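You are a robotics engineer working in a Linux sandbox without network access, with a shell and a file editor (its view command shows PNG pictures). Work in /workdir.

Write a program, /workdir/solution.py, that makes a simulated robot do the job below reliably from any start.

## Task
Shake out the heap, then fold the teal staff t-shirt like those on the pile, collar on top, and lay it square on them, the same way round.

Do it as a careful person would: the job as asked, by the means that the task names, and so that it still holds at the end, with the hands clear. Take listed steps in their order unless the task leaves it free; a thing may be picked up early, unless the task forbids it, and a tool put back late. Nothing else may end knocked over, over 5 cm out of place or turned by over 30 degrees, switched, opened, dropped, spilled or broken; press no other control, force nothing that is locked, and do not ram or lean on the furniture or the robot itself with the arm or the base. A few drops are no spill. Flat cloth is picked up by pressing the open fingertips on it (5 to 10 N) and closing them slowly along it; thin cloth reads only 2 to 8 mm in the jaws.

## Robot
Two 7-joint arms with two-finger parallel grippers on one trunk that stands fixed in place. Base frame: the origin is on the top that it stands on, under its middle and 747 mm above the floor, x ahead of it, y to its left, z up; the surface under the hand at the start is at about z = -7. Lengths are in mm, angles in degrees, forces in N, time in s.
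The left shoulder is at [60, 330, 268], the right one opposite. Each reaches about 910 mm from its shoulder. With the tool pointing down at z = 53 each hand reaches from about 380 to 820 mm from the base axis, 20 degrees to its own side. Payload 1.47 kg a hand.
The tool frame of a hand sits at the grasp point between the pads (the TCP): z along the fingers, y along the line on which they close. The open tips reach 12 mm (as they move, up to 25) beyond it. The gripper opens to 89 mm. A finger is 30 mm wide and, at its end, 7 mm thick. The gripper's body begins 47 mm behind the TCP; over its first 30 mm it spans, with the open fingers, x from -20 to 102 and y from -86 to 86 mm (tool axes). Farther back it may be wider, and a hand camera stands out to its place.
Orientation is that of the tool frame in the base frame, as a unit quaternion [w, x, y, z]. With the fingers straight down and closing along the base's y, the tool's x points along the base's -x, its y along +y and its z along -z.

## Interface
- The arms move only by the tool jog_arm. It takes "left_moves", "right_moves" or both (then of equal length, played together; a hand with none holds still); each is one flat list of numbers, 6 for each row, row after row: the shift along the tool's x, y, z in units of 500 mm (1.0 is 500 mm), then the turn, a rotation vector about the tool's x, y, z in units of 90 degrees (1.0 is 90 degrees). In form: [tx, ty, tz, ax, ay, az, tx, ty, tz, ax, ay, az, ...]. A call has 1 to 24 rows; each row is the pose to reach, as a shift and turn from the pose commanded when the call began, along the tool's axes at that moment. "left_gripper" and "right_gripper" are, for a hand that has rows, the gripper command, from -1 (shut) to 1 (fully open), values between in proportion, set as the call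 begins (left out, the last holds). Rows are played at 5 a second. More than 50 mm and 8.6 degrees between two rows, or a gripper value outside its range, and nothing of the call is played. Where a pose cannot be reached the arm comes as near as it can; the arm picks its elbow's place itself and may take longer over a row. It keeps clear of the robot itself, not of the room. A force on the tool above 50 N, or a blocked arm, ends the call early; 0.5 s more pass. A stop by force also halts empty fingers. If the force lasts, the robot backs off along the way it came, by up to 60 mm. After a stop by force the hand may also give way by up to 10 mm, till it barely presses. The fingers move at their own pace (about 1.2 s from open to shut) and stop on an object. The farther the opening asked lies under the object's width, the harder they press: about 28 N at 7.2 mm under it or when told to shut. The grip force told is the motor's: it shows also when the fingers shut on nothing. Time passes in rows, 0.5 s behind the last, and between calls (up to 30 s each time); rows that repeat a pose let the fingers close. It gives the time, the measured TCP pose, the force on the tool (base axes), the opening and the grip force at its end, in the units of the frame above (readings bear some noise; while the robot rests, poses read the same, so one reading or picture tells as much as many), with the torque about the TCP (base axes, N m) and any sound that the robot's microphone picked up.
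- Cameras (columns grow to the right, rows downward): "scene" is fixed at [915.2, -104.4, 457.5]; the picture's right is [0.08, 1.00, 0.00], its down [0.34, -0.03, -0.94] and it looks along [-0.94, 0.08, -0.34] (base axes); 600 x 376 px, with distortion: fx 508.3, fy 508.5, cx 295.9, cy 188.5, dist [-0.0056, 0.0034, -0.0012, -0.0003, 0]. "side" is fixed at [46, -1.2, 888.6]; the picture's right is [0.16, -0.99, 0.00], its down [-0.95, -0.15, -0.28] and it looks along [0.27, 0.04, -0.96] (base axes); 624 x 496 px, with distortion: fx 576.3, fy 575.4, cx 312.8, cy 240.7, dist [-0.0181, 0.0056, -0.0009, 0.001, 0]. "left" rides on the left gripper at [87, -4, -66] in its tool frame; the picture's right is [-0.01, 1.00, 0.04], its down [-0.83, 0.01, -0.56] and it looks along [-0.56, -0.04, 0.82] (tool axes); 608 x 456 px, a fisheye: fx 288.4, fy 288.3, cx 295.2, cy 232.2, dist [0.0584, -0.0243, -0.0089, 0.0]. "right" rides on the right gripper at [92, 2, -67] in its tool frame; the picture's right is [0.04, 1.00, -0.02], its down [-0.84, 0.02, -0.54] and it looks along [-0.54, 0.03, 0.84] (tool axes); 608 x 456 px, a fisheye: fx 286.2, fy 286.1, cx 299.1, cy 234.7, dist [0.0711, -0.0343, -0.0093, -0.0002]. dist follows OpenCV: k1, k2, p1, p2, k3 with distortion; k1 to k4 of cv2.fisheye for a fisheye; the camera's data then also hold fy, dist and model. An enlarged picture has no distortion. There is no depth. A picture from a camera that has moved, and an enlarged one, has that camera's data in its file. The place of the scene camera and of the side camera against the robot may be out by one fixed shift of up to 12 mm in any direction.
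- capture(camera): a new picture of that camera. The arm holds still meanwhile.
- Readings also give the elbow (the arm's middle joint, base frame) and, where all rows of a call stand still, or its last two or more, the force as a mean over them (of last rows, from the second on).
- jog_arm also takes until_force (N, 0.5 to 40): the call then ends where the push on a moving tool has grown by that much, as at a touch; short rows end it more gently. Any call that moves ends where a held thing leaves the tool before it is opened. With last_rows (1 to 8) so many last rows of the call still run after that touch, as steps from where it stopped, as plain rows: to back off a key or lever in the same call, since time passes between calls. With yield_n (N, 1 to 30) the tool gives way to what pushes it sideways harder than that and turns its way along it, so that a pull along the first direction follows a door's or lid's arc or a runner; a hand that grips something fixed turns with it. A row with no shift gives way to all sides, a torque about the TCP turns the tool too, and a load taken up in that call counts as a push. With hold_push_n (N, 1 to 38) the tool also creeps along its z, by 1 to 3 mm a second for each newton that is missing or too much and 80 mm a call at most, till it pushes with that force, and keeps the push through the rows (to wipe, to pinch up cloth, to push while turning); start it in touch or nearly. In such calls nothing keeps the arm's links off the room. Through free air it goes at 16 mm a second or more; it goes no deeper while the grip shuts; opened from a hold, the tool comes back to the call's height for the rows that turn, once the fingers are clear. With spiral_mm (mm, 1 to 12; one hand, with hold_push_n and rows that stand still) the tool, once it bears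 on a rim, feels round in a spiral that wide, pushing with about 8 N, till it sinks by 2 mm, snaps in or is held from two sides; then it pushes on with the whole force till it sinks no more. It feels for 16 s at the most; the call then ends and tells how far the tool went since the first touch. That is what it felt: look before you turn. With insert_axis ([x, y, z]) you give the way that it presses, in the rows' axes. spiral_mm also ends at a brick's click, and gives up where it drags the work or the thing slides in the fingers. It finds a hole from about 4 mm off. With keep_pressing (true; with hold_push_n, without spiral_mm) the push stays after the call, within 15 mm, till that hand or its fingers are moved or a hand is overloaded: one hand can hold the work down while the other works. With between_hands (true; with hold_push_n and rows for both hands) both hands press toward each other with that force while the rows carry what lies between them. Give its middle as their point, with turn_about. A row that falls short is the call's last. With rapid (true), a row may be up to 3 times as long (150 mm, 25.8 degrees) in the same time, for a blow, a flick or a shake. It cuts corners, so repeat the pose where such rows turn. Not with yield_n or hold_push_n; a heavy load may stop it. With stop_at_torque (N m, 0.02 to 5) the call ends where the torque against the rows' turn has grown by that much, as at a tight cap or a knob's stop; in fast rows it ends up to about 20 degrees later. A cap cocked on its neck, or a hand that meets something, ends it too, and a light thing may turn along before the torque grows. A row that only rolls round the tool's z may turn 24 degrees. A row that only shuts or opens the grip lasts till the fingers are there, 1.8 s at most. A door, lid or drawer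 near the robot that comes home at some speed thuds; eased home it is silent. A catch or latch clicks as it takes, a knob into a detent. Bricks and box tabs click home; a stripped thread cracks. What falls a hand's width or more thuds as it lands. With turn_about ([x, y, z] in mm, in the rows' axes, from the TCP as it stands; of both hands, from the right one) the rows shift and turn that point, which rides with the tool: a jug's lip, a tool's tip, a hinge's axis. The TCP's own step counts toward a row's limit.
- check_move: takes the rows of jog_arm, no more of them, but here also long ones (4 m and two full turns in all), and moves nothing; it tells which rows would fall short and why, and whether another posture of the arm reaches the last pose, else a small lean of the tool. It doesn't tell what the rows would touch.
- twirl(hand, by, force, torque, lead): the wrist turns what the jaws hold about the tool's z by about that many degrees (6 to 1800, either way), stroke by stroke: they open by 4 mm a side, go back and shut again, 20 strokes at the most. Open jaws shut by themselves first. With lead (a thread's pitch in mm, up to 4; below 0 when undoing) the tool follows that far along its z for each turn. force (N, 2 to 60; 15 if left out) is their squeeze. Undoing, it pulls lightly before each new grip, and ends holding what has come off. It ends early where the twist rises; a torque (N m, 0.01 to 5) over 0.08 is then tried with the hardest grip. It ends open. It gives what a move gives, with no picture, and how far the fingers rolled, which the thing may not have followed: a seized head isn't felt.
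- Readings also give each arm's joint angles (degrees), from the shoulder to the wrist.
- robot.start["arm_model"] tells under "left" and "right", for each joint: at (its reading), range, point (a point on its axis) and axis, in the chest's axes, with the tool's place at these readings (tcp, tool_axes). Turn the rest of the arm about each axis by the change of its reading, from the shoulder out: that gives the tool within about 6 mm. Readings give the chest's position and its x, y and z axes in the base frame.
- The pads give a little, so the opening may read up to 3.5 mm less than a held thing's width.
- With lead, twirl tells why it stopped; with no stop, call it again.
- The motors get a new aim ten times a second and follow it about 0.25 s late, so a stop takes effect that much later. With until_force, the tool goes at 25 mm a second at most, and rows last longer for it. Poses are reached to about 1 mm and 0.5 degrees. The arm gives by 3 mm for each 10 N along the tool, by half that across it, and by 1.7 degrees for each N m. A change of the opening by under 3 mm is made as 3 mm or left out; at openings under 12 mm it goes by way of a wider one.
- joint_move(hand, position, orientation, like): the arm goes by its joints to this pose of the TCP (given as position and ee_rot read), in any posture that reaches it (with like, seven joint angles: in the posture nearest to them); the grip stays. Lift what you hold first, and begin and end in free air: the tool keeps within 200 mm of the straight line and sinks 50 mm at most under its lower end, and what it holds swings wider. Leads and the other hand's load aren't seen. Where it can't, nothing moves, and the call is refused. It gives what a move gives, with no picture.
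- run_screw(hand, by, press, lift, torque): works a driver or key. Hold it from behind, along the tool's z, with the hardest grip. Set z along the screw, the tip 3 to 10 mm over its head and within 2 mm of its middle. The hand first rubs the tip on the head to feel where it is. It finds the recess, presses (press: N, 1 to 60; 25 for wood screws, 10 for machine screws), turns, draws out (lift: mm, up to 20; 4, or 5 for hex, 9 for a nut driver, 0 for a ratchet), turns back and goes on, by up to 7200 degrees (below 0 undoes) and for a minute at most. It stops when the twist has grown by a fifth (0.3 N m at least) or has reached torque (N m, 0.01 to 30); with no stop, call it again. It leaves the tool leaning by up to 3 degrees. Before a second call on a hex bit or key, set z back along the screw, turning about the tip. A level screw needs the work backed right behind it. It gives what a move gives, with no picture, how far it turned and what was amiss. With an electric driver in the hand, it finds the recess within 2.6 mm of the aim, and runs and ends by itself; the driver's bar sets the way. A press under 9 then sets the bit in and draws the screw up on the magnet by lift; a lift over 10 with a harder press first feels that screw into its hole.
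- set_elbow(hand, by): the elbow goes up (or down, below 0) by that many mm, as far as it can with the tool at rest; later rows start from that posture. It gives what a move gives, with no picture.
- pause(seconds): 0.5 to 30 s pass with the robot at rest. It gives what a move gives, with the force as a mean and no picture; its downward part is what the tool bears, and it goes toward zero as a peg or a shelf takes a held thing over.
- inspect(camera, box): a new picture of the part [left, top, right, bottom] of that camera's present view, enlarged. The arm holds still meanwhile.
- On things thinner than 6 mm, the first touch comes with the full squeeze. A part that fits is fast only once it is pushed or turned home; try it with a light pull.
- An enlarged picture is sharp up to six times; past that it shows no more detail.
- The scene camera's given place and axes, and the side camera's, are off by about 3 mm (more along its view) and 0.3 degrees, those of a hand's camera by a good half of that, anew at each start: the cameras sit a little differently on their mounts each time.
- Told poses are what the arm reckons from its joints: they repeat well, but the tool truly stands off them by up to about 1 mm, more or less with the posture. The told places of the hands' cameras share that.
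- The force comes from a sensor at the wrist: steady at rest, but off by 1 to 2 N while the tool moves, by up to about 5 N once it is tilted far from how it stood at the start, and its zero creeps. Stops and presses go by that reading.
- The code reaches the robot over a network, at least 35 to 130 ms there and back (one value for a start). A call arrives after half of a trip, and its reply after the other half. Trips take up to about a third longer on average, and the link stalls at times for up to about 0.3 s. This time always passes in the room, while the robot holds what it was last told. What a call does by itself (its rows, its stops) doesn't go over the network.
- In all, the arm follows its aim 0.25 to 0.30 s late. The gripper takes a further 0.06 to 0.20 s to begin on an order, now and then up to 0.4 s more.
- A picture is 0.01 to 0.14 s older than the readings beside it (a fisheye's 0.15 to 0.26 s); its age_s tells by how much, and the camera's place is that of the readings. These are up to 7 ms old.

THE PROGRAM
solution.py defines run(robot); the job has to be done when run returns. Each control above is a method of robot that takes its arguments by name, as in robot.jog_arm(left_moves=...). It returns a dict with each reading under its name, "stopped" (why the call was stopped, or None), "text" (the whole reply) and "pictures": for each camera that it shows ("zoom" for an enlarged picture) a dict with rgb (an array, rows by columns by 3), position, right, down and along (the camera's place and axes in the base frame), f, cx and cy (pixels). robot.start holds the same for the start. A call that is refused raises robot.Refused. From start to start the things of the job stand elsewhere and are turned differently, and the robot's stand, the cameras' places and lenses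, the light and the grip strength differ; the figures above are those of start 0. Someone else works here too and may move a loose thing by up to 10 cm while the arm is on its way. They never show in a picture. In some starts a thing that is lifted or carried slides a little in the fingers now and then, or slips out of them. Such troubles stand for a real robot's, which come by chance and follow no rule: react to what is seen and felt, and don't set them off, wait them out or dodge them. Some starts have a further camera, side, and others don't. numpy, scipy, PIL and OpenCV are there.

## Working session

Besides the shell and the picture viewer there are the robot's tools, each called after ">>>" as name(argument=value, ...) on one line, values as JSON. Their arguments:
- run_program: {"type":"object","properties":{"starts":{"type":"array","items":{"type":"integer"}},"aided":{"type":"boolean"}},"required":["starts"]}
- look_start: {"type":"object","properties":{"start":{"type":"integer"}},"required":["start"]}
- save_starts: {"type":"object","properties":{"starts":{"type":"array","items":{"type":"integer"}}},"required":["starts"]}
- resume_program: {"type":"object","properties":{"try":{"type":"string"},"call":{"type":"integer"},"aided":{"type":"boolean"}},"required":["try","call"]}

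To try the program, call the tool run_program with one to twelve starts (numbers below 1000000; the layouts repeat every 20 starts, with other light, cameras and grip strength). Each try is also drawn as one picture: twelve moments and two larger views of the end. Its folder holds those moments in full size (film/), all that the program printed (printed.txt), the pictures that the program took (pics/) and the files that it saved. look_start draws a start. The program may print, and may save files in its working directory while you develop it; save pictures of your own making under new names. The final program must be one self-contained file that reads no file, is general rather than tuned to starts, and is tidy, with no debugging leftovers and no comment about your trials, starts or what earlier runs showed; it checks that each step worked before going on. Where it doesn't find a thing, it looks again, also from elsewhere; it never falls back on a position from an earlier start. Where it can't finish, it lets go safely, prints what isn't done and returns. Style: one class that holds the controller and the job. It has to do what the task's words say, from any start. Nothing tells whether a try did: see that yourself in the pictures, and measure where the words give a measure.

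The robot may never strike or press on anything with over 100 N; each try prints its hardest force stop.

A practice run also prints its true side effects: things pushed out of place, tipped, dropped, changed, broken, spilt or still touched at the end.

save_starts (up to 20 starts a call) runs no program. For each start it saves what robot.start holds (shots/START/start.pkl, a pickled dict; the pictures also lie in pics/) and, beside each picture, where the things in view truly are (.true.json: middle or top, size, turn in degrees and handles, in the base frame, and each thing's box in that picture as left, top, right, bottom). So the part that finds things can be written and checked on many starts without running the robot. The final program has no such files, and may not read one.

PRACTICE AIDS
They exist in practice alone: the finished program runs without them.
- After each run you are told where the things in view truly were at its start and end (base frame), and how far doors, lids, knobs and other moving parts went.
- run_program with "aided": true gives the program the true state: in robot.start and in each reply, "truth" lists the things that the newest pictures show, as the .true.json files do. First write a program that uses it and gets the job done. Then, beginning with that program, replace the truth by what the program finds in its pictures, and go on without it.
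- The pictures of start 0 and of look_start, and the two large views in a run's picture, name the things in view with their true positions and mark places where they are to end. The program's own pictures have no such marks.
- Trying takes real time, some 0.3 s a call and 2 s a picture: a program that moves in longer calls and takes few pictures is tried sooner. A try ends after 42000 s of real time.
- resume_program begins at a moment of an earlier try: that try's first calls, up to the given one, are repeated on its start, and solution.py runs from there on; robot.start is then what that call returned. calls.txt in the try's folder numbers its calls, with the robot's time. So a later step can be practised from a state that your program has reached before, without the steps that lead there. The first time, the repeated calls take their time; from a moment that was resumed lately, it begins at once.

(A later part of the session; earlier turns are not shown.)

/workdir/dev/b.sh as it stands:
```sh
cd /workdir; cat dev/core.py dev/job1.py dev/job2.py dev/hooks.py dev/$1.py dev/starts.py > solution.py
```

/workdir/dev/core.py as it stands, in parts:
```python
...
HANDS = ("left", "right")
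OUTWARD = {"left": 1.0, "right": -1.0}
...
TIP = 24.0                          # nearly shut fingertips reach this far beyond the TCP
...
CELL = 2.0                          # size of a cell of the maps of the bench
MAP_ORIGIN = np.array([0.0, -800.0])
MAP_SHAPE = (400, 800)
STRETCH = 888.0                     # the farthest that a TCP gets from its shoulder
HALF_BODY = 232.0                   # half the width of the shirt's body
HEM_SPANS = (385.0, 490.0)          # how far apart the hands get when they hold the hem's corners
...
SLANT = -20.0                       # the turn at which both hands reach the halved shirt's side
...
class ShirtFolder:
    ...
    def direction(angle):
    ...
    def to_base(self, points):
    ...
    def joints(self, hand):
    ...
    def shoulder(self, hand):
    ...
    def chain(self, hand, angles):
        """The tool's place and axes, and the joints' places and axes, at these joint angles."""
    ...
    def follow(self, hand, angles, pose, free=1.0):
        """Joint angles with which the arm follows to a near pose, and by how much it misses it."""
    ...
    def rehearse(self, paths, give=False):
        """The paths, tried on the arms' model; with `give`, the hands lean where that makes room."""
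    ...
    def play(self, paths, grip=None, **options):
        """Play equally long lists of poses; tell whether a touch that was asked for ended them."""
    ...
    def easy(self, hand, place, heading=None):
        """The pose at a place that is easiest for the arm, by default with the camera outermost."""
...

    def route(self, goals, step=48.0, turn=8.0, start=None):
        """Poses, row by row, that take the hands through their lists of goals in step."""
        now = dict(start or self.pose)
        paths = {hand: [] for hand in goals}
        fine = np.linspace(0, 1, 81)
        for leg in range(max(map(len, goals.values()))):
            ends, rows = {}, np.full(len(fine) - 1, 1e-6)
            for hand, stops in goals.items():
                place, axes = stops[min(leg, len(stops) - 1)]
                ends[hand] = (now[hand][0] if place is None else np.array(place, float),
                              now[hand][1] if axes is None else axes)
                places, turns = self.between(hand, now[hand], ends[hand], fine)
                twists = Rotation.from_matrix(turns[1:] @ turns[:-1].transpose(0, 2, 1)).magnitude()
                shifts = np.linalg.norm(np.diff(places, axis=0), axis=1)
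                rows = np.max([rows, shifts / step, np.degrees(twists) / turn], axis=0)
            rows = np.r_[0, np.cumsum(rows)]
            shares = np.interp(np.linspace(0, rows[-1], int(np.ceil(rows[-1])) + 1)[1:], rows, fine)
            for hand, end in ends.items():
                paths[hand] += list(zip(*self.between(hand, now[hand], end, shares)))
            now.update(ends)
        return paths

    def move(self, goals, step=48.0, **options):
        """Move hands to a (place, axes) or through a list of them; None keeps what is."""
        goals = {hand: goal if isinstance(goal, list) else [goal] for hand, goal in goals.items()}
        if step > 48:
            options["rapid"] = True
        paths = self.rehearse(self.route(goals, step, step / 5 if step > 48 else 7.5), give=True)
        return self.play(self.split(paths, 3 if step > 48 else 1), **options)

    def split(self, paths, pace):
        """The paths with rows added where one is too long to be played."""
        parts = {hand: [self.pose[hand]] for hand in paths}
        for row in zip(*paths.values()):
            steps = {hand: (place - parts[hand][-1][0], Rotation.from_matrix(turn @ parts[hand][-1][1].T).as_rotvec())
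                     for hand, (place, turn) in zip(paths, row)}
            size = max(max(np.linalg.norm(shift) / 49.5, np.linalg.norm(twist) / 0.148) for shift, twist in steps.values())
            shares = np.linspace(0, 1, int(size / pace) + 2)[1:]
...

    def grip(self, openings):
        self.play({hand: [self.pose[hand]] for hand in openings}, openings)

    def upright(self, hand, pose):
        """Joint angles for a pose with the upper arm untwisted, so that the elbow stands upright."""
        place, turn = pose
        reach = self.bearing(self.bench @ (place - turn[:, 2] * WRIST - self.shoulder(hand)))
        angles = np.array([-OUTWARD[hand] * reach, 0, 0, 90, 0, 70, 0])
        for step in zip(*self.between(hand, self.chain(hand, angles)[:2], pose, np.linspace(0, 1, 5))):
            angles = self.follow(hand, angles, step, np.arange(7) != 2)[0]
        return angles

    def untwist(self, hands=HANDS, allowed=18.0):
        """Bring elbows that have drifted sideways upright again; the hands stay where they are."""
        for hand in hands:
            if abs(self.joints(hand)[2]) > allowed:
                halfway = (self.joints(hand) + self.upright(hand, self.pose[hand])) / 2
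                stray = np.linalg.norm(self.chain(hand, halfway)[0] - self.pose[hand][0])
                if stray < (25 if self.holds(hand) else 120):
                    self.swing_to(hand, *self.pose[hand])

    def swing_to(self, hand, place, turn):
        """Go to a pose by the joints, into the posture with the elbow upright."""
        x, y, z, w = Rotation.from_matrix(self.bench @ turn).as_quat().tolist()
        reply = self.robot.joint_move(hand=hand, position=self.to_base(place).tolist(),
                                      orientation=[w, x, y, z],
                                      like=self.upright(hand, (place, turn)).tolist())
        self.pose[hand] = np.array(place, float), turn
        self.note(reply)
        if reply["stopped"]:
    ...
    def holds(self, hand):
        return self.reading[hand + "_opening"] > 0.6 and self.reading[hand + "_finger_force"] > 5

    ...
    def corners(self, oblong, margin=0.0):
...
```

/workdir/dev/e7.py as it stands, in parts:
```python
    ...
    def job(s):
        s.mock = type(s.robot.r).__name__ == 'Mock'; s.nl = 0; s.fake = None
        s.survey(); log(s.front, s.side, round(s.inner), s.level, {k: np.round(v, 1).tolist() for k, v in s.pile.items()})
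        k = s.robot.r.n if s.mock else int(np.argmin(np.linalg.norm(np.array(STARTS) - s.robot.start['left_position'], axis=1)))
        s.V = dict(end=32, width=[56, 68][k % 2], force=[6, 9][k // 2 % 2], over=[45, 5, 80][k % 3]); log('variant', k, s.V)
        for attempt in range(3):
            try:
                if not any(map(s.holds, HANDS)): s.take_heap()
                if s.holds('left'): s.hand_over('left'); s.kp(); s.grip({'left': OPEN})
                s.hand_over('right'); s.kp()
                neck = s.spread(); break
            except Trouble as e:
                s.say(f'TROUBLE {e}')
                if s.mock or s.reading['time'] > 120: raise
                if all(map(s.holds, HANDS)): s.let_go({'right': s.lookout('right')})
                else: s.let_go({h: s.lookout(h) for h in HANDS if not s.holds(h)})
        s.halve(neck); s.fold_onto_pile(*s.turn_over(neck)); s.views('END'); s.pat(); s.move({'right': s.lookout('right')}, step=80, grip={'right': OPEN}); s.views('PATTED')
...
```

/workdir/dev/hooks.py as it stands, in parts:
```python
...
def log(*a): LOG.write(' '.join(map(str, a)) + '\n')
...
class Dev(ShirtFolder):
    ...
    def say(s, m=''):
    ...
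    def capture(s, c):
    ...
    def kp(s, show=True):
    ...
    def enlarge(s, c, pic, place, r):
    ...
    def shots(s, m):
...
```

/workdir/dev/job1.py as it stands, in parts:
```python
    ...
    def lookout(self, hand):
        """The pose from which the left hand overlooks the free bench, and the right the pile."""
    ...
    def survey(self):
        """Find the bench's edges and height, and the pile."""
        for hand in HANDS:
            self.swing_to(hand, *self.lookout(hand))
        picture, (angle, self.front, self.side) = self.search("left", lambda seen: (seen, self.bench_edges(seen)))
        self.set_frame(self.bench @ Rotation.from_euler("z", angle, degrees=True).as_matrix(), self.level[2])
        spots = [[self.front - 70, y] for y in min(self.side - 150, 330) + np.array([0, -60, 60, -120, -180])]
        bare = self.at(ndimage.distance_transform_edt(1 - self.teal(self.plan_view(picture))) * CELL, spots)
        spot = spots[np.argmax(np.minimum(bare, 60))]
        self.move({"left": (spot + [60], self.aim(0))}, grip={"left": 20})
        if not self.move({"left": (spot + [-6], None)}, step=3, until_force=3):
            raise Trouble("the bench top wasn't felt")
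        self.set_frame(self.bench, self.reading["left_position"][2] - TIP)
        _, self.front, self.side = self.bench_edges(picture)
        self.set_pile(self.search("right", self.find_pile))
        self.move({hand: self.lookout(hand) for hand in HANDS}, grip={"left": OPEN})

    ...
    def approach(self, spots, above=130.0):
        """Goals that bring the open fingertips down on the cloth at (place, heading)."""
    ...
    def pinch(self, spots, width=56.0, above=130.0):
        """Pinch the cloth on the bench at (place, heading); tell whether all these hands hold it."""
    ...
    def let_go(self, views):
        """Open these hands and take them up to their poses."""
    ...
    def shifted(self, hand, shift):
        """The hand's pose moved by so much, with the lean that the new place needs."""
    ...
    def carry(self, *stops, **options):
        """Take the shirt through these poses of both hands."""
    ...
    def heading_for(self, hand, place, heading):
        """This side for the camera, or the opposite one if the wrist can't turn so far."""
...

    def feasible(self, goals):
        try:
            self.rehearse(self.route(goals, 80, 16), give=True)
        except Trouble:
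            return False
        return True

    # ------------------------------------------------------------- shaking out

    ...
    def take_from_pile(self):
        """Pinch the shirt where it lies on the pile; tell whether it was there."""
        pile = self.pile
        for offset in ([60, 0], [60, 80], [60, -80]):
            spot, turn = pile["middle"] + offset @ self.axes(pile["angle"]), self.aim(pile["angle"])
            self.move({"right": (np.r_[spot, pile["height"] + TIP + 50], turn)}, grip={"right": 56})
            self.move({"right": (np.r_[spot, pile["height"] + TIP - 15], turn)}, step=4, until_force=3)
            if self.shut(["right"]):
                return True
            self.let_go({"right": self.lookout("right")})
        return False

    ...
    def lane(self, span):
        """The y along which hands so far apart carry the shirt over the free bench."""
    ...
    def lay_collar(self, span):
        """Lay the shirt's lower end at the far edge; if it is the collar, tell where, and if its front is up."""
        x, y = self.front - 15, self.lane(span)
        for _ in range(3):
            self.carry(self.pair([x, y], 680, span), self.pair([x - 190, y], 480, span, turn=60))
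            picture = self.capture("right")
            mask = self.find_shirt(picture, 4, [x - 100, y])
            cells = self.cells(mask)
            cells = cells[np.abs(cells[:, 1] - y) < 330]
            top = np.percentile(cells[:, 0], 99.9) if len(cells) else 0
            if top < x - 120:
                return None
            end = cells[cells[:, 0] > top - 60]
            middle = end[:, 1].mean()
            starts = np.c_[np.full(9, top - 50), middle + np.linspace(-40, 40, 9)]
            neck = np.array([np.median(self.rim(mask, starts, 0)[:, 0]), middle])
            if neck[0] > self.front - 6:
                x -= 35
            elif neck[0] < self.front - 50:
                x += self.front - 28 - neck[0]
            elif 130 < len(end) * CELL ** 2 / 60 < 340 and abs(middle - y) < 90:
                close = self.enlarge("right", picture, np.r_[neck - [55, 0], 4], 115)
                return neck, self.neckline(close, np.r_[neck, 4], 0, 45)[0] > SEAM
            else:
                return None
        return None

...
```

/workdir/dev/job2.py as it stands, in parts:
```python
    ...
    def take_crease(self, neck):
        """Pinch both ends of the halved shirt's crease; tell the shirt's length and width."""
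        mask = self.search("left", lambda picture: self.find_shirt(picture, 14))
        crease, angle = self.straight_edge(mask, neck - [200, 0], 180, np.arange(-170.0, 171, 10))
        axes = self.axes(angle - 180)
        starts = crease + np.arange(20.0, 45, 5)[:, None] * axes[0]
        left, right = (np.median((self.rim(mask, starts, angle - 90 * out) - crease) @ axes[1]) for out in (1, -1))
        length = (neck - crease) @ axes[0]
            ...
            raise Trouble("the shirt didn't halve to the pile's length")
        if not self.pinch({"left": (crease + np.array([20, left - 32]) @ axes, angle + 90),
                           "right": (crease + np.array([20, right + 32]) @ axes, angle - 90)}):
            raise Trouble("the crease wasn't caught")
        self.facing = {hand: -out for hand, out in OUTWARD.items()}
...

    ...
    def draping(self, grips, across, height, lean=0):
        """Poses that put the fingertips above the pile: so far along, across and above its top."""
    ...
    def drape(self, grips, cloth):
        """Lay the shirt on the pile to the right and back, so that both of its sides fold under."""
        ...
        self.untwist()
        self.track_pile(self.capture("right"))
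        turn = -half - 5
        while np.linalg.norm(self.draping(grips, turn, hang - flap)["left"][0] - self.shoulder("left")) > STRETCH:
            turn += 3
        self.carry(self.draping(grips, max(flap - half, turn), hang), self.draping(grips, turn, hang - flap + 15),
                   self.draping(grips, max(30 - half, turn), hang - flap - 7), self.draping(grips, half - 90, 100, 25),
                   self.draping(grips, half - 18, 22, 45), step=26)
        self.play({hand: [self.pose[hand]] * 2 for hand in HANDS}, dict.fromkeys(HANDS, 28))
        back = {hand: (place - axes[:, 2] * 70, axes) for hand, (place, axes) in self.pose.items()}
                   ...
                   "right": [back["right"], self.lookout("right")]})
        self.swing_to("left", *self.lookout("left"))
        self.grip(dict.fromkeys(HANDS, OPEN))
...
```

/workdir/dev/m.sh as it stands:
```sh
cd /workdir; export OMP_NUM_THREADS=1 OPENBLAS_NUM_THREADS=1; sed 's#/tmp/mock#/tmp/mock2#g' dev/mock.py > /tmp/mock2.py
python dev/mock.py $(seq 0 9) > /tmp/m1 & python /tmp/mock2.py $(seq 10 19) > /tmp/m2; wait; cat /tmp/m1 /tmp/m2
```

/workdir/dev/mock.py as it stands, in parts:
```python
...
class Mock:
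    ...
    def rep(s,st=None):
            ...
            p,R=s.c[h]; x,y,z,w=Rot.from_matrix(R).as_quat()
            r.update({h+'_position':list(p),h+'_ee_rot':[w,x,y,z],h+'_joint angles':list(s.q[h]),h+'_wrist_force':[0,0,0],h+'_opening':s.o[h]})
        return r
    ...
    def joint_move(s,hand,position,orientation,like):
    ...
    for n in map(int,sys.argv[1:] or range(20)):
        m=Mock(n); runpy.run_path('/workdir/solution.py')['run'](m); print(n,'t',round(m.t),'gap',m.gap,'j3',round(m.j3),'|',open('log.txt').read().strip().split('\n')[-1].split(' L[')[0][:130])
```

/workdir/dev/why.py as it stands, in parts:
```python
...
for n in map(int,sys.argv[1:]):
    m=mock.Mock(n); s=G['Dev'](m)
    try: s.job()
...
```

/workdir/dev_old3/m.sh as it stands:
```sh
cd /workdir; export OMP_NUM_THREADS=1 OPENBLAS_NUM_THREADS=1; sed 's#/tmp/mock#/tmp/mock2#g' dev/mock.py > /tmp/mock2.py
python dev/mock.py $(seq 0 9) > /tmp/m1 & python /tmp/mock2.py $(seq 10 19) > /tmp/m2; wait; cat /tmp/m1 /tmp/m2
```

```bash
cd /workdir/dev && cat >> hooks.py <<'EOF'
    def shut(s, hands):
        r = super().shut(hands); s.say('pinched'); log('   ff', *[s.reading[h + '_finger_force'] for h in HANDS]); return r
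    def survey(s):
        super().survey(); log(s.front, s.side, round(s.inner), s.level, {k: np.round(v, 1).tolist() for k, v in s.pile.items()})
    def set_pile(s, p):
        if s.pile is not None: s.say(f'PILEMOVED {p["middle"] - s.pile["middle"]} {p["angle"] - s.pile["angle"]:.1f}')
        super().set_pile(p)
    def hanging_length(s, h):
        r = super().hanging_length(h); s.say(f'hang {r and round(r)}'); return r
    def shake_out(s, z, most):
        if s.reading['time'] > LIMIT: raise TimeoutError
        r = super().shake_out(z, most); s.say(f'stretched {r:.0f}'); return r
    def find_hem(s, m):
        r = super().find_hem(m); s.kp(); s.say(f'LAID {r is not None}'); return r
    def lay_collar(s, span):
        r = super().lay_collar(span); K = s.kp(); s.say(f'COLLAR {r and (r[0].round().tolist(), bool(r[1]))}' + (f' true {K[4,:2]} {K[0,1] > K[1,1]}' if K is not None else '')); return r
    def neckline(s, *a):
        r = super().neckline(*a); log('   seam', round(r[0], 2), a[1]); return r
    def swap_hands(s): s.say('SWAP x'); super().swap_hands(); s.kp()
    def take_crease(s, neck):
        try: r = None; r = super().take_crease(neck); return r
        finally: s.kp(); s.say(f'HALVED {r and np.round(r)}')
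    def take_side(s, *a):
        try: r = None; r = super().take_side(*a); return r
        finally: s.kp(); s.say(f'TURNED {r and (round(r[0]["right"]), round(r[1]))}')
    def check_fold(s):
        s.say('DRAPED x'); s.enlarge('right', s.capture('right'), np.r_[s.pile['middle'], 60], 260); s.kp(); super().check_fold(); s.say('DONE')
    def attempt(s):
        if s.reading['time'] > LIMIT: raise TimeoutError
        try: super().attempt()
        except (Trouble, s.robot.Refused) as e:
            log('   ', [(f.name, f.lineno) for f in traceback.extract_tb(e.__traceback__)]); s.say(f'TROUBLE {e}'); raise
LIMIT = 1e9
def run(robot):
    s = Job(robot)
    try: s.job()
    except Exception as e: log([(f.name, f.lineno) for f in traceback.extract_tb(e.__traceback__)]); s.say(repr(e))
EOF
cat > full.py <<'EOF'
class Job(Dev):
    def job(s): s.run()
LIMIT = 300
EOF
cat > mk.py <<'EOF'
import os
NECK = float(os.environ.get('NECK', 30))
class Job(Dev):
    fake = None; nl = 0
    def take_tip(s, hand, merit, near=None, height=8., above=130.):
        if near is None: return super().take_tip(hand, merit, near, height, above)
        p, h = (np.array([480., 200]), 0) if s.nl else (np.array(near) + [0, OUTWARD[hand] * 60], 90 * OUTWARD[hand])
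        s.pinch({hand: (p, s.heading_for(hand, p, h))})
    def hanging_length(s, h): return 750.
    def shake_out(s, z, most):
        super().shake_out(z, min(most, [682, 530, 620, 445, 445][s.nl] + 8)); s.nl += 1
        return [682, 530, 620, 445, 445][s.nl - 1]
    def find_hem(s, mask):
        return np.array([[s.front - 70, s.lane(620) + o * 232] for o in (1, -1)]) if s.nl == 3 else None
    def find_shirt(s, picture, height=5., near=None):
        if s.fake is not None:
            m = np.zeros(MAP_SHAPE, np.uint8); cv2.fillConvexPoly(m, ((s.corners(s.fake) - MAP_ORIGIN) / CELL)[:, ::-1].astype(np.int32), 1); return m
        return super().find_shirt(picture, height, near)
    def lay_out(s, span):
        s.fake = dict(middle=np.array([400, s.lane(span)]), angle=0, length=200, width=200); super().lay_out(span)
    def lay_collar(s, span):
        s.fake = dict(middle=np.array([s.front - NECK - 100, s.lane(span)]), angle=0, length=200, width=240); r = super().lay_collar(span)
        return r[0], s.nl == 4 and not os.environ.get('NOSWAP')
    def swap_hands(s):
        line = np.clip(s.inner + 70, -90, 70)
        s.fake = dict(middle=np.array([(s.front - 55 + 205) / 2, line + 140]), angle=0, length=s.front - 55 - 205 + 40, width=290); super().swap_hands()
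    def take_crease(s, neck):
        s.fake = dict(middle=neck - [170, 0], angle=0, length=340, width=464); return super().take_crease(neck)
    def take_side(s, crease, width):
        s.fake = dict(middle=crease - 170 * s.direction(SLANT), angle=SLANT, length=340, width=464); return super().take_side(crease, width)
    def front_collar(s, camera, picture, neck, angle): s.enlarge(camera, picture, neck, 150); return neck[:2]
    def check_fold(s): s.say('DONE')
    def job(s): s.attempt()
EOF
sed -i "s/h+'_opening':s.o\[h\]})/h+'_opening':s.o[h],h+'_finger_force':28*(s.o[h]<4)})/" mock.py
sh b.sh mk; time sh m.sh
```

```text
0 t 8 gap (233, 4, ()) j3 0 | [#4 0s t=8] Trouble('the left arm has no room at [540. 232.   9.]')
1 t 8 gap (240, 4, ()) j3 3 | [#4 0s t=8] Trouble('the left arm has no room at [542. 330.   9.]')
2 t 8 gap (218, 4, ()) j3 8 | [#4 0s t=8] Trouble('the left arm has no room at [530. 330.   9.]')
3 t 8 gap (240, 4, ()) j3 2 | [#4 0s t=8] Trouble('the left arm has no room at [538. 312.   9.]')
4 t 8 gap (237, 4, ()) j3 5 | [#4 0s t=8] Trouble('the left arm has no room at [532. 330.   9.]')
5 t 8 gap (229, 4, ()) j3 6 | [#4 0s t=8] Trouble('the left arm has no room at [530. 330.   9.]')
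6 t 8 gap (233, 4, ()) j3 4 | [#4 0s t=8] Trouble('the left arm has no room at [520. 330.   9.]')
7 t 8 gap (240, 4, ()) j3 4 | [#4 0s t=8] Trouble('the left arm has no room at [536. 330.   9.]')
8 t 8 gap (188, 4, ()) j3 9 | [#4 0s t=8] Trouble('the left arm has no room at [492. 330.   9.]')
9 t 8 gap (230, 4, ()) j3 0 | [#4 0s t=8] Trouble('the left arm has no room at [532. 242.   9.]')
10 t 8 gap (238, 4, ()) j3 4 | [#4 0s t=8] Trouble('the left arm has no room at [530. 330.   9.]')
11 t 8 gap (236, 4, ()) j3 5 | [#4 0s t=8] Trouble('the left arm has no room at [530. 330.   9.]')
12 t 8 gap (214, 4, ()) j3 8 | [#4 0s t=8] Trouble('the left arm has no room at [526. 330.   9.]')
13 t 8 gap (224, 4, ()) j3 5 | [#4 0s t=8] Trouble('the left arm has no room at [510. 330.   9.]')
14 t 8 gap (240, 4, ()) j3 3 | [#4 0s t=8] Trouble('the left arm has no room at [544. 330.   9.]')
15 t 8 gap (219, 4, ()) j3 7 | [#4 0s t=8] Trouble('the left arm has no room at [524. 330.   9.]')
16 t 8 gap (225, 4, ()) j3 6 | [#4 0s t=8] Trouble('the left arm has no room at [524. 330.   9.]')
17 t 8 gap (236, 4, ()) j3 4 | [#4 0s t=8] Trouble('the left arm has no room at [524. 330.   9.]')
18 t 8 gap (222, 4, ()) j3 6 | [#4 0s t=8] Trouble('the left arm has no room at [520. 330.   9.]')
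19 t 8 gap (235, 4, ()) j3 4 | [#4 0s t=8] Trouble('the left arm has no room at [540. 304.   9.]')
real	0m4.835s
user	0m7.221s
sys	0m0.933s
```

```bash
cd /workdir/dev && python - <<'EOF'
import re
def sub(f,a,b):
    s=open(f).read(); assert s.count(a)==1,(f,a,s.count(a)); open(f,'w').write(s.replace(a,b))
sub('core.py','''    def grip(self, openings):''','''    def touch(self, hand, depth):
        """Lower a hand by so much at the most; tell whether it met something."""
        place, turn = self.pose[hand]
        return self.play({hand: [(place - [0, 0, drop], turn) for drop in range(3, depth, 3)]}, until_force=3)

    def grip(self, openings):''')
sub('job1.py','''if not self.move({"left": (spot + [-6], None)}, step=3, until_force=3):''','''if not self.touch("left", 70):''')
sub('job1.py','''            self.move({"right": (np.r_[spot, pile["height"] + TIP - 15], turn)}, step=4, until_force=3)
''','''            self.touch("right", 65)
''')
EOF
cat > sub.py <<'EOF'
def sub(f,a,b):
    f='/workdir/dev/'+f; s=open(f).read(); assert s.count(a)==1,(f,a,s.count(a)); open(f,'w').write(s.replace(a,b))
EOF
sh b.sh mk; time sh m.sh
```

```text
0 t 200 gap (11, 34, (13, 12)) j3 54 | [#94 5s t=200] Trouble('the right arm has no room at [ 464. -543.  369.]')
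1 t 213 gap (13, 95, (17, 10)) j3 72 | [#100 5s t=213] DONE
2 t 220 gap (10, 98, (17, 10)) j3 52 | [#103 5s t=220] DONE
3 t 224 gap (11, 99, (12, 5)) j3 73 | [#104 4s t=224] DONE
4 t 213 gap (15, 82, ()) j3 57 | [#100 5s t=213] DONE
5 t 213 gap (15, 83, ()) j3 56 | [#100 4s t=213] DONE
6 t 214 gap (14, 82, ()) j3 60 | [#100 5s t=214] DONE
7 t 212 gap (15, 85, ()) j3 57 | [#100 5s t=212] DONE
8 t 217 gap (9, 71, (13, 12)) j3 85 | [#101 5s t=217] DONE
9 t 220 gap (5, 97, (12, 5)) j3 61 | [#102 5s t=220] DONE
10 t 210 gap (15, 82, ()) j3 61 | [#99 5s t=210] DONE
11 t 221 gap (12, 98, (17, 10)) j3 58 | [#103 5s t=221] DONE
12 t 216 gap (11, 96, (17, 10)) j3 53 | [#101 5s t=216] DONE
13 t 215 gap (13, 85, ()) j3 57 | [#101 5s t=215] DONE
14 t 211 gap (16, 82, ()) j3 73 | [#99 4s t=211] DONE
15 t 217 gap (13, 85, ()) j3 55 | [#101 5s t=217] DONE
16 t 207 gap (11, 95, (17, 10)) j3 170 | [#97 5s t=207] Trouble("the left hand can't reach [ 195. -108.  150.]")
17 t 213 gap (14, 83, ()) j3 62 | [#100 5s t=213] DONE
18 t 216 gap (12, 82, ()) j3 71 | [#101 5s t=216] DONE
19 t 221 gap (-4, 83, ()) j3 57 | [#103 4s t=221] DONE
real	0m47.245s
user	1m29.335s
sys	0m3.099s
```

```bash
cd /workdir/dev && sed -i "s/G\['Dev'\]/G['Job']/" why.py && python why.py 0 16; Q=1 python mock.py 16 | tail -16;  Q=1 python mock.py 19 | sed -n 52,72p; Q=1 python mock.py 0 | tail -4; head -1 /tmp/mock/log.txt
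```

```text
0 the right arm has no room at [ 464. -543.  369.] side 384.0 ['attempt', 'attempt', 'drape', 'carry', 'move', 'rehearse']
    {'apart5': 0} lean {'left': array([ 0., -5.,  0.]), 'right': array([-3., 11., -1.])} 
    q {'left': array([ 57.,  43.,  37.,  78.,  45., -11.,   4.]), 'right': array([-28., -12.,   4., 111.,   1.,  70., -16.])} row 12 of 32 q0 [-14.   3.  17.  60.  -1. 107.  12.]
16 the left hand can't reach [ 195. -108.  150.] side 590.0 ['attempt', 'attempt', 'drape', 'move', 'rehearse']
    {'hi3': 0, 'room12': 4} lean {'left': array([-9.,  1., -1.]), 'right': array([ 0., -1., -0.])} 
    q {'left': array([-89.,   3., 175., 154.,  57., -12.,  51.]), 'right': array([ 39.,  32.,  27.,  99., -44.,  90.,  58.])} row 1 of 11 q0 [-88. -12. 170. 143.  47.  -4.  56.]
77 (32, 70, (13, 12)) ([504, 503, 46], [-17, 18, -4, 127, 2, 35, -113]) ([504, 57, 46], [40, 36, 1, 98, -1, 46, 132])
78 (32, 70, (13, 12)) ([504, 503, 46], [-17, 18, -4, 127, 2, 35, -113]) ([504, 57, 46], [40, 36, 1, 98, -1, 46, 132])
79 (32, 70, (13, 12)) ([450, 297, 481], [-12, -16, 13, 92, 3, 97, 1]) ([450, -220, 481], [26, -12, -8, 89, -4, 97, 18])
81 (28, 81, ()) ([246, 482, 19], [-17, -15, -29, 174, -22, 20, -115]) ([246, 78, 19], [55, 18, 10, 133, -7, 29, -20])
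82 (28, 81, ()) ([246, 482, 19], [-17, -15, -29, 174, -22, 20, -115]) ([246, 78, 19], [55, 18, 10, 133, -7, 29, -20])
83 (14, 83, ()) ([246, 345, 433], [5, -20, -7, 104, 0, 135, -111]) ([110, -31, 433], [52, -21, 19, 101, 7, 111, 3])
85 (14, 83, ()) ([581, 223, 41], [12, 41, 1, 89, -3, 70, -95]) ([444, -153, 86], [57, 19, -41, 122, 27, 64, -70])
86 (14, 83, ()) ([581, 223, 41], [12, 41, 1, 89, -3, 70, -95]) ([444, -153, 86], [57, 19, -41, 122, 27, 64, -70])
87 (14, 83, ()) ([430, 175, 481], [17, -8, 5, 83, 1, 105, 22]) ([450, -220, 481], [54, -15, -29, 89, -10, 98, 23])
91 (14, 83, ()) ([324, 246, 19], [18, -7, 0, 168, 0, 19, -2]) ([548, 164, 19], [39, 62, 11, 58, -11, 62, 70])
92 (14, 83, ()) ([324, 246, 19], [18, -7, 0, 168, 0, 19, -2]) ([548, 164, 19], [39, 62, 11, 58, -11, 62, 70])
93 (13, 93, (17, 10)) ([219, -171, 545], [17, -30, 41, 108, 29, 45, 77]) ([443, -96, 553], [13, 9, 14, 51, 10, 116, 7])
95 (11, 95, (17, 10)) ([246, -230, 187], [-59, -15, 135, 129, 35, 2, 70]) ([464, -141, 192], [13, 0, 21, 124, -23, 62, 22])
96 (11, 95, (17, 10)) ([206, -139, 79], [-88, -12, 170, 143, 47, -4, 56]) ([418, -38, 75], [35, 32, 25, 108, -49, 81, 60])
97 (11, 95, (17, 10)) ([206, -139, 79], [-88, -12, 170, 143, 47, -4, 56]) ([418, -38, 75], [35, 32, 25, 108, -49, 81, 60])
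16 t 207 gap (11, 95, (17, 10)) j3 170 | [#97 5s t=207] Trouble("the left hand can't reach [ 195. -108.  150.]")
65 (56, 17, (11, 16)) ([555, -22, 34], [12, 44, 29, 92, -26, 50, 51]) ([205, -52, 34], [47, -5, 16, 161, 3, 24, 150])
66 (56, 17, (11, 16)) ([450, 167, 484], [-14, -10, 32, 85, 4, 98, 19]) ([450, -296, 484], [46, -18, -30, 91, -11, 99, 14])
70 (56, 17, (11, 16)) ([202, -40, 22], [37, 12, 30, 144, -14, 26, 94]) ([556, -40, 22], [19, 37, 12, 103, -11, 42, 53])
71 (56, 17, (11, 16)) ([202, -40, 22], [37, 12, 30, 144, -14, 26, 94]) ([556, -40, 22], [19, 37, 12, 103, -11, 42, 53])
72 (52, 72, (16, 15)) ([510, 313, 704], [27, -8, -19, 58, -5, 89, -85]) ([510, -26, 704], [25, 0, 10, 58, 0, 72, 124])
73 (52, 72, (16, 15)) ([510, 370, 704], [25, -9, -23, 59, -7, 87, -92]) ([510, -83, 704], [22, -2, 7, 58, 1, 77, 119])
75 (52, 72, (16, 15)) ([510, 366, 704], [-5, -8, 0, 60, 0, 87, -95]) ([510, -79, 704], [21, -2, 8, 58, 0, 77, 119])
76 (52, 72, (16, 15)) ([405, 370, 474], [-6, -18, 0, 94, 0, 104, -66]) ([405, -75, 474], [24, -3, 12, 79, 1, 104, 96])
79 (52, 72, (16, 15)) ([518, 368, 49], [-1, 15, -4, 131, 2, 34, -96]) ([518, -77, 49], [18, 25, 11, 116, -8, 40, 124])
80 (52, 72, (16, 15)) ([518, 368, 49], [-1, 15, -4, 131, 2, 34, -96]) ([518, -77, 49], [18, 25, 11, 116, -8, 40, 124])
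81 (52, 72, (16, 15)) ([450, 167, 484], [6, -9, 16, 85, 0, 98, 21]) ([450, -296, 484], [7, -15, -2, 91, -1, 98, 6])
83 (-4, 83, ()) ([261, 344, 22], [1, -23, 0, 181, -25, 26, -67]) ([260, -56, 22], [34, 3, 19, 156, -2, 22, -35])
84 (-4, 83, ()) ([261, 344, 22], [1, -23, 0, 181, -25, 26, -67]) ([260, -56, 22], [34, 3, 19, 156, -2, 22, -35])
85 (-4, 83, ()) ([249, 339, 436], [15, -21, -13, 103, -1, 134, -106]) ([114, -33, 436], [35, -25, 31, 100, 11, 112, -5])
87 (-4, 83, ()) ([584, 217, 44], [18, 41, -7, 87, 2, 71, -99]) ([449, -155, 89], [57, 20, -41, 120, 27, 64, -70])
88 (-4, 83, ()) ([584, 217, 44], [18, 41, -7, 87, 2, 71, -99]) ([449, -155, 89], [57, 20, -41, 120, 27, 64, -70])
89 (-4, 83, ()) ([430, 171, 484], [28, -7, -4, 81, -1, 105, 24]) ([450, -296, 484], [49, -19, -32, 91, -12, 99, 15])
93 (-4, 83, ()) ([328, 242, 22], [29, -7, -12, 167, -4, 20, 1]) ([552, 160, 22], [36, 62, 17, 58, -17, 62, 72])
94 (-4, 83, ()) ([328, 242, 22], [29, -7, -12, 167, -4, 20, 1]) ([552, 160, 22], [36, 62, 17, 58, -17, 62, 72])
95 (-4, 83, ()) ([244, -206, 548], [40, -13, 23, 101, 31, 45, 57]) ([479, -209, 557], [-2, 3, 15, 58, 6, 112, 11])
98 (-4, 83, ()) ([250, -285, 206], [70, 16, 5, 116, 35, 10, 46]) ([487, -277, 212], [-4, -5, 19, 125, -18, 63, 19])
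91 (11, 34, (13, 12)) ([320, 190, 21], [31, -4, -3, 164, -1, 20, 11]) ([548, 117, 21], [28, 54, 21, 73, -21, 56, 71])
92 (11, 34, (13, 12)) ([320, 190, 21], [31, -4, -3, 164, -1, 20, 11]) ([548, 117, 21], [28, 54, 21, 73, -21, 56, 71])
93 (11, 34, (13, 12)) ([290, -256, 544], [50, -1, 12, 93, 41, 40, 33]) ([518, -316, 556], [-14, 3, 17, 60, -1, 107, 12])
0 t 200 gap (11, 34, (13, 12)) j3 54 | [#94 5s t=200] Trouble('the right arm has no room at [ 464. -543.  369.]')
610.0 384.0 -191 [ 0.  0. -7.] {'middle': [358.1, -387.3], 'angle': -12.0, 'length': 348.6, 'width': 278.1, 'fill': 1.0, 'height': 45.0}
```

```bash
cd /workdir/dev && python - <<'EOF'
from sub import sub
sub('core.py','''    def upright(self, hand, pose):
        """Joint angles for a pose with the upper arm untwisted, so that the elbow stands upright."""
        place, turn = pose
''','''    def upright(self, hand, pose):
        """Joint angles for a pose with the upper arm untwisted, so that the elbow stands upright."""
        place, turn = pose
''')
sub('core.py','''            if abs(self.joints(hand)[2]) > allowed:
                halfway = (self.joints(hand) + self.upright(hand, self.pose[hand])) / 2
                stray = np.linalg.norm(self.chain(hand, halfway)[0] - self.pose[hand][0])
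                if stray < (25 if self.holds(hand) else 120):
                    self.swing_to(hand, *self.pose[hand])

    def swing_to(self, hand, place, turn):
        """Go to a pose by the joints, into the posture with the elbow upright."""
        x, y, z, w = Rotation.from_matrix(self.bench @ turn).as_quat().tolist()
        reply = self.robot.joint_move(hand=hand, position=self.to_base(place).tolist(),
                                      orientation=[w, x, y, z],
                                      like=self.upright(hand, (place, turn)).tolist())
        self.pose[hand] = np.array(place, float), turn
''','''            pose, twisted = self.pose[hand], self.joints(hand)
            if abs(twisted[2]) > allowed:
                upright = self.upright(hand, pose)
                stray = np.linalg.norm(self.chain(hand, (twisted + upright) / 2)[0] - pose[0])
                stages = int(np.sqrt(stray / (20 if self.holds(hand) else 80))) + 1
                for angles in np.linspace(twisted, upright, stages + 1)[1:]:
                    self.swing_to(hand, pose, self.follow(hand, angles, pose)[0])

    def swing_to(self, hand, pose, posture=None):
        """Go to a pose by the joints; by default, into the posture with the elbow upright."""
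        x, y, z, w = Rotation.from_matrix(self.bench @ pose[1]).as_quat().tolist()
        reply = self.robot.joint_move(hand=hand, position=self.to_base(pose[0]).tolist(), orientation=[w, x, y, z],
                                      like=(self.upright(hand, pose) if posture is None else posture).tolist())
        self.pose[hand] = pose
''')
sub('core.py','''STRETCH = 888.0                     # the farthest that a TCP gets from its shoulder
''','')
sub('job1.py','self.swing_to(hand, *self.lookout(hand))','self.swing_to(hand, self.lookout(hand))')
sub('job2.py','self.swing_to(hand, *self.lookout(hand))','self.swing_to(hand, self.lookout(hand))')
sub('job2.py','self.swing_to("left", *self.lookout("left"))','self.swing_to("left", self.lookout("left"))')
sub('job2.py','''        turn = -half - 5
        while np.linalg.norm(self.draping(grips, turn, hang - flap)["left"][0] - self.shoulder("left")) > STRETCH:
            turn += 3
        self.carry(self.draping(grips, max(flap - half, turn), hang), self.draping(grips, turn, hang - flap + 15),
                   self.draping(grips, max(30 - half, turn), hang - flap - 7), self.draping(grips, half - 90, 100, 25),
                   self.draping(grips, half - 18, 22, 45), step=26)
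''','''        for farthest in np.arange(-half - 5, 0, 8):
            way = [self.draping(grips, max(across, farthest), height, lean) for across, height, lean in (
                (flap - half, hang, 0), (-half - 5, hang - flap + 15, 0), (30 - half, hang - flap - 7, 0),
                (half - 90, 100, 25), (half - 18, 22, 45))]
            if self.feasible({hand: [stop[hand] for stop in way] for hand in HANDS}, 26):
                break
        self.carry(*way, step=26)
''')
sub('job1.py','''    def feasible(self, goals):
        try:
            self.rehearse(self.route(goals, 80, 16), give=True)
        except Trouble:
            return False
        return True

''','')
sub('core.py','''        goals = {hand: goal if isinstance(goal, list) else [goal] for hand, goal in goals.items()}
        if step > 48:
            options["rapid"] = True
        paths = self.rehearse(self.route(goals, step, step / 5 if step > 48 else 7.5), give=True)
        return self.play(self.split(paths, 3 if step > 48 else 1), **options)
''','''        goals = {hand: goal if isinstance(goal, list) else [goal] for hand, goal in goals.items()}
        if step > 48:
            options["rapid"] = True
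        paths = self.rehearse(self.route(goals, step), give=True)
        return self.play(self.split(paths, 3 if step > 48 else 1), **options)

    def feasible(self, goals, step=80.0):
        try:
            self.rehearse(self.route(goals, step), give=True)
        except Trouble:
            return False
        return True
''')
sub('core.py','''    def route(self, goals, step=48.0, turn=8.0, start=None):
        """Poses, row by row, that take the hands through their lists of goals in step."""
        now = dict(start or self.pose)
''','''    def route(self, goals, step):
        """Poses, row by row, that take the hands through their lists of goals together."""
        now, turn = dict(self.pose), step / 5 if step > 48 else 7.5
''')
sub('hooks.py','''    def check_fold(s):''','''    def feasible(s, *a):
        r = super().feasible(*a)
        if not r: log('   infeasible', a[1:])
        return r
    def check_fold(s):''')
sub('mock.py',"""'|',open""","""open('log.txt').read().count('infeasible'),'|',open""")
EOF
grep -n "swing_to\|route(" core.py job1.py job2.py; sh b.sh mk; NECK=49 sh m.sh
```

```text
core.py:277:    def route(self, goals, step):
core.py:304:        paths = self.rehearse(self.route(goals, step), give=True)
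core.py:309:            self.rehearse(self.route(goals, step), give=True)
core.py:353:                    self.swing_to(hand, pose, self.follow(hand, angles, pose)[0])
core.py:355:    def swing_to(self, hand, pose, posture=None):
job1.py:24:            self.swing_to(hand, self.lookout(hand))
job2.py:107:        self.swing_to("left", self.lookout("left"))
job2.py:139:            self.swing_to(hand, self.lookout(hand))
0 t 214 gap (-17, 94, (12, 6)) j3 111 0 | [#99 5s t=214] DONE
1 t 165 gap (54, 69, (16, 15)) j3 72 0 | [#78 4s t=165] Trouble('the left arm has no room at [242. 444.  69.]')
2 t 218 gap (10, 97, (17, 10)) j3 52 0 | [#102 5s t=218] DONE
3 t 176 gap (40, 17, (11, 16)) j3 73 0 | [#82 4s t=176] Trouble('the left arm has no room at [238. 360.  69.]')
4 t 213 gap (15, 82, ()) j3 57 0 | [#100 4s t=213] DONE
5 t 216 gap (15, 83, ()) j3 56 0 | [#101 5s t=216] DONE
6 t 213 gap (14, 82, ()) j3 60 0 | [#100 5s t=213] DONE
7 t 212 gap (15, 85, ()) j3 57 0 | [#100 5s t=212] DONE
8 t 217 gap (9, 71, (13, 12)) j3 85 0 | [#101 5s t=217] DONE
9 t 220 gap (1, 97, (12, 5)) j3 61 8 | [#102 6s t=220] DONE
10 t 210 gap (14, 80, ()) j3 61 0 | [#99 5s t=210] DONE
11 t 221 gap (12, 98, (17, 10)) j3 58 0 | [#103 5s t=221] DONE
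12 t 216 gap (9, 96, (17, 10)) j3 60 0 | [#101 5s t=216] DONE
13 t 215 gap (13, 85, ()) j3 57 0 | [#101 4s t=215] DONE
14 t 211 gap (16, 82, ()) j3 73 0 | [#99 4s t=211] DONE
15 t 217 gap (13, 85, ()) j3 55 0 | [#101 5s t=217] DONE
16 t 218 gap (11, 97, (17, 10)) j3 53 1 | [#102 5s t=218] DONE
17 t 213 gap (14, 83, ()) j3 62 0 | [#100 5s t=213] DONE
18 t 216 gap (12, 82, ()) j3 71 0 | [#101 5s t=216] DONE
19 t 175 gap (52, 72, (16, 15)) j3 57 0 | [#82 4s t=175] Trouble('the left arm has no room at [240. 348.  95.]')
```

```bash
cd /workdir/dev && NECK=49 Q=1 python mock.py 0 | tail -9;  Q=1 python mock.py 0 | tail -9; Q=1 python mock.py 9 | tail -9; Q=1 python mock.py 8 | sed -n 50,62p; cat kin.py
```

```text
90 (11, 34, (13, 12)) ([320, 190, 21], [48, -4, -21, 164, -5, 20, 14]) ([548, 117, 21], [28, 54, 21, 73, -21, 56, 71])
91 (11, 34, (13, 12)) ([320, 190, 21], [48, -4, -21, 164, -5, 20, 14]) ([548, 117, 21], [28, 54, 21, 73, -21, 56, 71])
92 (11, 34, (13, 12)) ([290, -256, 544], [67, -1, -5, 94, 40, 39, 33]) ([518, -316, 556], [-14, 3, 17, 60, -1, 106, 12])
94 (-17, 94, (12, 6)) ([271, -366, 235], [35, 63, 81, 69, 103, -40, -81]) ([504, -419, 245], [-20, -3, 14, 118, -13, 66, 9])
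95 (-17, 94, (12, 6)) ([296, -222, 79], [17, 56, 70, 104, 100, -33, -65]) ([536, -260, 77], [7, 41, 20, 91, -39, 91, 54])
96 (-17, 94, (12, 6)) ([296, -222, 79], [17, 56, 70, 104, 100, -33, -65]) ([536, -260, 77], [7, 41, 20, 91, -39, 91, 54])
97 (-17, 94, (12, 6)) ([290, -80, 295], [-18, 50, 111, 110, 126, -57, -85]) ([466, -368, 483], [-17, -12, 9, 88, 3, 98, -10])
99 (-17, 94, (12, 6)) ([446, 115, 483], [31, -4, 0, 80, -3, 99, 33]) ([466, -368, 483], [-17, -12, 9, 88, 3, 98, -10])
0 t 214 gap (-17, 94, (12, 6)) j3 111 0 | [#99 5s t=214] DONE
91 (11, 34, (13, 12)) ([320, 190, 21], [31, -4, -3, 164, -1, 20, 11]) ([548, 117, 21], [28, 54, 21, 73, -21, 56, 71])
92 (11, 34, (13, 12)) ([320, 190, 21], [31, -4, -3, 164, -1, 20, 11]) ([548, 117, 21], [28, 54, 21, 73, -21, 56, 71])
93 (11, 34, (13, 12)) ([290, -256, 544], [50, -1, 12, 93, 41, 40, 33]) ([518, -316, 556], [-14, 3, 17, 60, -1, 107, 12])
95 (5, 95, (12, 5)) ([277, -335, 203], [53, 27, 22, 103, 52, 10, 11]) ([510, -386, 211], [-17, 0, 18, 120, -19, 64, 20])
96 (5, 95, (12, 5)) ([299, -222, 79], [44, 27, 23, 118, 57, 13, -1]) ([532, -259, 77], [6, 35, 22, 102, -47, 83, 60])
97 (5, 95, (12, 5)) ([299, -222, 79], [44, 27, 23, 118, 57, 13, -1]) ([532, -259, 77], [6, 35, 22, 102, -47, 83, 60])
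98 (5, 95, (12, 5)) ([301, -82, 296], [35, -17, 14, 132, 44, 48, 14]) ([466, -368, 483], [-16, -12, 8, 88, 3, 98, -10])
100 (5, 95, (12, 5)) ([446, 115, 483], [31, -4, 0, 80, -3, 99, 33]) ([466, -368, 483], [-16, -12, 8, 88, 3, 98, -10])
0 t 215 gap (5, 95, (12, 5)) j3 54 2 | [#100 5s t=215] DONE
93 (21, 31, (13, 12)) ([325, 108, 26], [40, 3, 0, 155, 0, 23, 21]) ([552, 33, 26], [16, 45, 25, 91, -23, 49, 69])
94 (21, 31, (13, 12)) ([325, 108, 26], [40, 3, 0, 155, 0, 23, 21]) ([552, 33, 26], [16, 45, 25, 91, -23, 49, 69])
95 (10, 95, (17, 10)) ([270, -368, 536], [71, 16, 5, 78, 153, 8, -65]) ([500, -348, 560], [-24, -4, 12, 69, 16, 102, -20])
97 (1, 97, (12, 5)) ([275, -392, 145], [64, 45, 22, 88, 67, -14, 11]) ([508, -351, 152], [-16, 2, 25, 131, -38, 52, 22])
98 (1, 97, (12, 5)) ([263, -335, 83], [70, 41, 12, 99, 71, -7, 15]) ([494, -286, 82], [-3, 19, 29, 127, -59, 67, 54])
99 (1, 97, (12, 5)) ([263, -335, 83], [70, 41, 12, 99, 71, -7, 15]) ([494, -286, 82], [-3, 19, 29, 127, -59, 67, 54])
100 (1, 97, (12, 5)) ([250, -189, 294], [88, -9, -17, 135, 14, 12, 69]) ([463, -447, 488], [-19, -9, 2, 84, 2, 99, -19])
102 (1, 97, (12, 5)) ([448, 74, 488], [35, 1, 0, 73, -4, 101, 36]) ([463, -447, 488], [-19, -9, 2, 84, 2, 99, -19])
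9 t 220 gap (1, 97, (12, 5)) j3 61 8 | [#102 6s t=220] DONE
61 (19, 9, ()) ([320, 536, 478], [-34, -20, -3, 94, -1, 107, 27]) ([351, 92, 478], [51, 13, 6, 59, -2, 104, 112])
64 (19, 9, ()) ([501, 108, 38], [-1, 25, 28, 123, -19, 37, 44]) ([202, 57, 38], [61, 10, 8, 141, -3, 29, 158])
65 (19, 9, ()) ([501, 108, 38], [-1, 25, 28, 123, -19, 37, 44]) ([202, 57, 38], [61, 10, 8, 141, -3, 29, 158])
66 (19, 9, ()) ([429, 320, 488], [-21, -20, 16, 94, 6, 99, 0]) ([463, -169, 488], [53, -7, -26, 81, -5, 99, 21])
69 (19, 9, ()) ([198, 68, 26], [-12, -24, 85, 161, 51, 32, 45]) ([503, 89, 26], [37, 42, 8, 92, -7, 47, 59])
70 (19, 9, ()) ([198, 68, 26], [-12, -24, 85, 161, 51, 32, 45]) ([503, 89, 26], [37, 42, 8, 92, -7, 47, 59])
71 (9, 71, (13, 12)) ([430, 471, 708], [-12, -12, -5, 59, -3, 96, -105]) ([451, 171, 708], [52, 9, 0, 58, 0, 50, 138])
72 (9, 71, (13, 12)) ([425, 547, 708], [-15, -10, -11, 58, -4, 92, -115]) ([456, 95, 708], [49, 3, -2, 59, 0, 62, 133])
73 (9, 71, (13, 12)) ([425, 543, 708], [-15, -10, -11, 59, -5, 92, -114]) ([456, 99, 708], [49, 3, -1, 59, 0, 62, 133])
74 (9, 71, (13, 12)) ([320, 536, 478], [-19, -20, -14, 94, -5, 107, -89]) ([351, 92, 478], [53, 13, 3, 59, -1, 104, 112])
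77 (9, 71, (13, 12)) ([433, 542, 53], [-9, 11, -21, 137, 7, 33, -121]) ([464, 98, 53], [48, 35, -1, 99, 1, 47, 132])
78 (9, 71, (13, 12)) ([433, 542, 53], [-9, 11, -21, 137, 7, 33, -121]) ([464, 98, 53], [48, 35, -1, 99, 1, 47, 132])
79 (9, 71, (13, 12)) ([429, 320, 488], [-7, -19, 6, 94, 2, 99, 4]) ([463, -169, 488], [32, -6, -8, 81, -3, 99, 19])
import numpy as np, pickle
from scipy.spatial.transform import Rotation as Rot
M=pickle.load(open('/workdir/shots/0/start.pkl','rb'))['arm_model']
def fk(h,q):
    m=M[h]; R=np.eye(3); t=np.array([0,0,268.]); pts=[];ax=[]
    for i in range(7):
        p=np.array(m['point'][i]);a=np.array(m['axis'][i]);a=a/np.linalg.norm(a)
        pts.append(R@p+t);ax.append(R@a)
        r=Rot.from_rotvec(a*np.radians(q[i]-m['at'][i])).as_matrix()
        t=t+R@(p-r@p);R=R@r
    return R@np.array(m['tcp'])+t,R@np.array(m['tool_axes']).T,np.array(pts),np.array(ax)
def ik(h,P,R,q=None,n=150):
    q=np.array(M[h]['at'] if q is None else q,float); rg=np.array(M[h]['range'])
    for _ in range(n):
        p,r,pts,ax=fk(h,q)
        e=np.r_[(np.array(P)-p)/300,Rot.from_matrix(R@r.T).as_rotvec()]
        if np.linalg.norm(e)<1e-3: break
        J=np.vstack([np.cross(ax,p-pts).T/300,ax.T])
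        d=J.T@np.linalg.solve(J@J.T+.003*np.eye(6),e); d*=min(1,.2/np.abs(d).max())
        q=np.clip(q+np.degrees(d),rg[:,0],rg[:,1])
    return q,np.linalg.norm(e)*300
def frame(z,x):
    z=np.array(z,float);z/=np.linalg.norm(z);x=np.array(x,float);x=x-z*(x@z);x/=np.linalg.norm(x)
    return np.stack([x,np.cross(z,x),z],1)
```

```bash
cd /workdir/dev && python - <<'EOF'
from sub import sub
sub('job1.py','''            elif neck[0] < self.front - 50:
                x += self.front - 28 - neck[0]''','''            elif neck[0] < self.front - 40:
                x += self.front - 24 - neck[0]''')
sub('job2.py','''        if not self.pinch({"left": (crease + np.array([20, left - 32]) @ axes, angle + 90),
                           "right": (crease + np.array([20, right + 32]) @ axes, angle - 90)}):
            raise''','''        for inset in (20, 30, 40):
            spots = {"left": (crease + np.array([inset, left - 32]) @ axes, angle + 90),
                     "right": (crease + np.array([inset, right + 32]) @ axes, angle - 90)}
            if self.feasible(self.approach(spots)):
                break
        if not self.pinch(spots):
            raise''')
EOF
cat > e9.py <<'EOF'
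class Job(Dev):
    fake = False
    def holds(s, h): return s.fake or super().holds(h)
    def play(s, *a, **k):
        r = super().play(*a, **k)
        if s.fake: s.say('mv'); log('   q', s.joints('left'), s.joints('right'), s.reading['text'][:0])
        return r
    def job(s):
        s.survey(); s.fake = True
        s.move({'left': s.easy('left', [325, s.inner + 340, 190], -20), 'right': s.easy('right', [548, s.inner + 260, 190], -20)}, grip={'left': 0, 'right': 0})
        log('ff', s.reading['left_finger_force'])
        s.drape({'left': 72 - 165, 'right': 165 - 35}, 232 + 131); s.fake = False
        try: s.check_fold()
        except Trouble as e: s.say(repr(e))
        r = s.take_from_pile(); s.say(f'PILEPINCH {r}')
        if r:
            s.move({'right': s.shifted('right', [0, 0, 50])}); s.shots('lifted'); s.move({'right': s.shifted('right', [0, 0, -48])}); s.let_go({'right': s.lookout('right')})
        s.say('END')
EOF
sh b.sh mk; NECK=39 sh m.sh; sh b.sh e9; python mock.py 0
```

```text
0 t 213 gap (1, 94, (12, 6)) j3 105 0 | [#99 5s t=213] DONE
1 t 213 gap (13, 95, (17, 10)) j3 72 1 | [#100 5s t=213] DONE
2 t 215 gap (10, 96, (17, 10)) j3 52 0 | [#101 5s t=215] DONE
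3 t 224 gap (11, 99, (12, 5)) j3 73 1 | [#104 5s t=224] DONE
4 t 213 gap (15, 82, ()) j3 57 0 | [#100 5s t=213] DONE
5 t 213 gap (15, 83, ()) j3 56 0 | [#100 5s t=213] DONE
6 t 213 gap (14, 82, ()) j3 60 0 | [#100 5s t=213] DONE
7 t 212 gap (15, 85, ()) j3 57 0 | [#100 5s t=212] DONE
8 t 217 gap (9, 71, (13, 12)) j3 85 0 | [#101 5s t=217] DONE
9 t 220 gap (1, 97, (12, 5)) j3 61 8 | [#102 6s t=220] DONE
10 t 210 gap (15, 80, ()) j3 61 0 | [#99 5s t=210] DONE
11 t 221 gap (12, 98, (17, 10)) j3 58 0 | [#103 5s t=221] DONE
12 t 211 gap (9, 94, (17, 10)) j3 53 0 | [#99 5s t=211] DONE
13 t 215 gap (13, 85, ()) j3 57 0 | [#101 5s t=215] DONE
14 t 211 gap (16, 82, ()) j3 73 0 | [#99 5s t=211] DONE
15 t 217 gap (13, 85, ()) j3 55 0 | [#101 5s t=217] DONE
16 t 218 gap (11, 97, (17, 10)) j3 53 1 | [#102 5s t=218] DONE
17 t 213 gap (14, 83, ()) j3 62 0 | [#100 5s t=213] DONE
18 t 216 gap (12, 82, ()) j3 71 0 | [#101 5s t=216] DONE
19 t 221 gap (1, 83, ()) j3 57 2 | [#103 5s t=221] DONE
0 t 51 gap (-7, 12, (12, 5)) j3 51 0 | [#30 2s t=51] END
```

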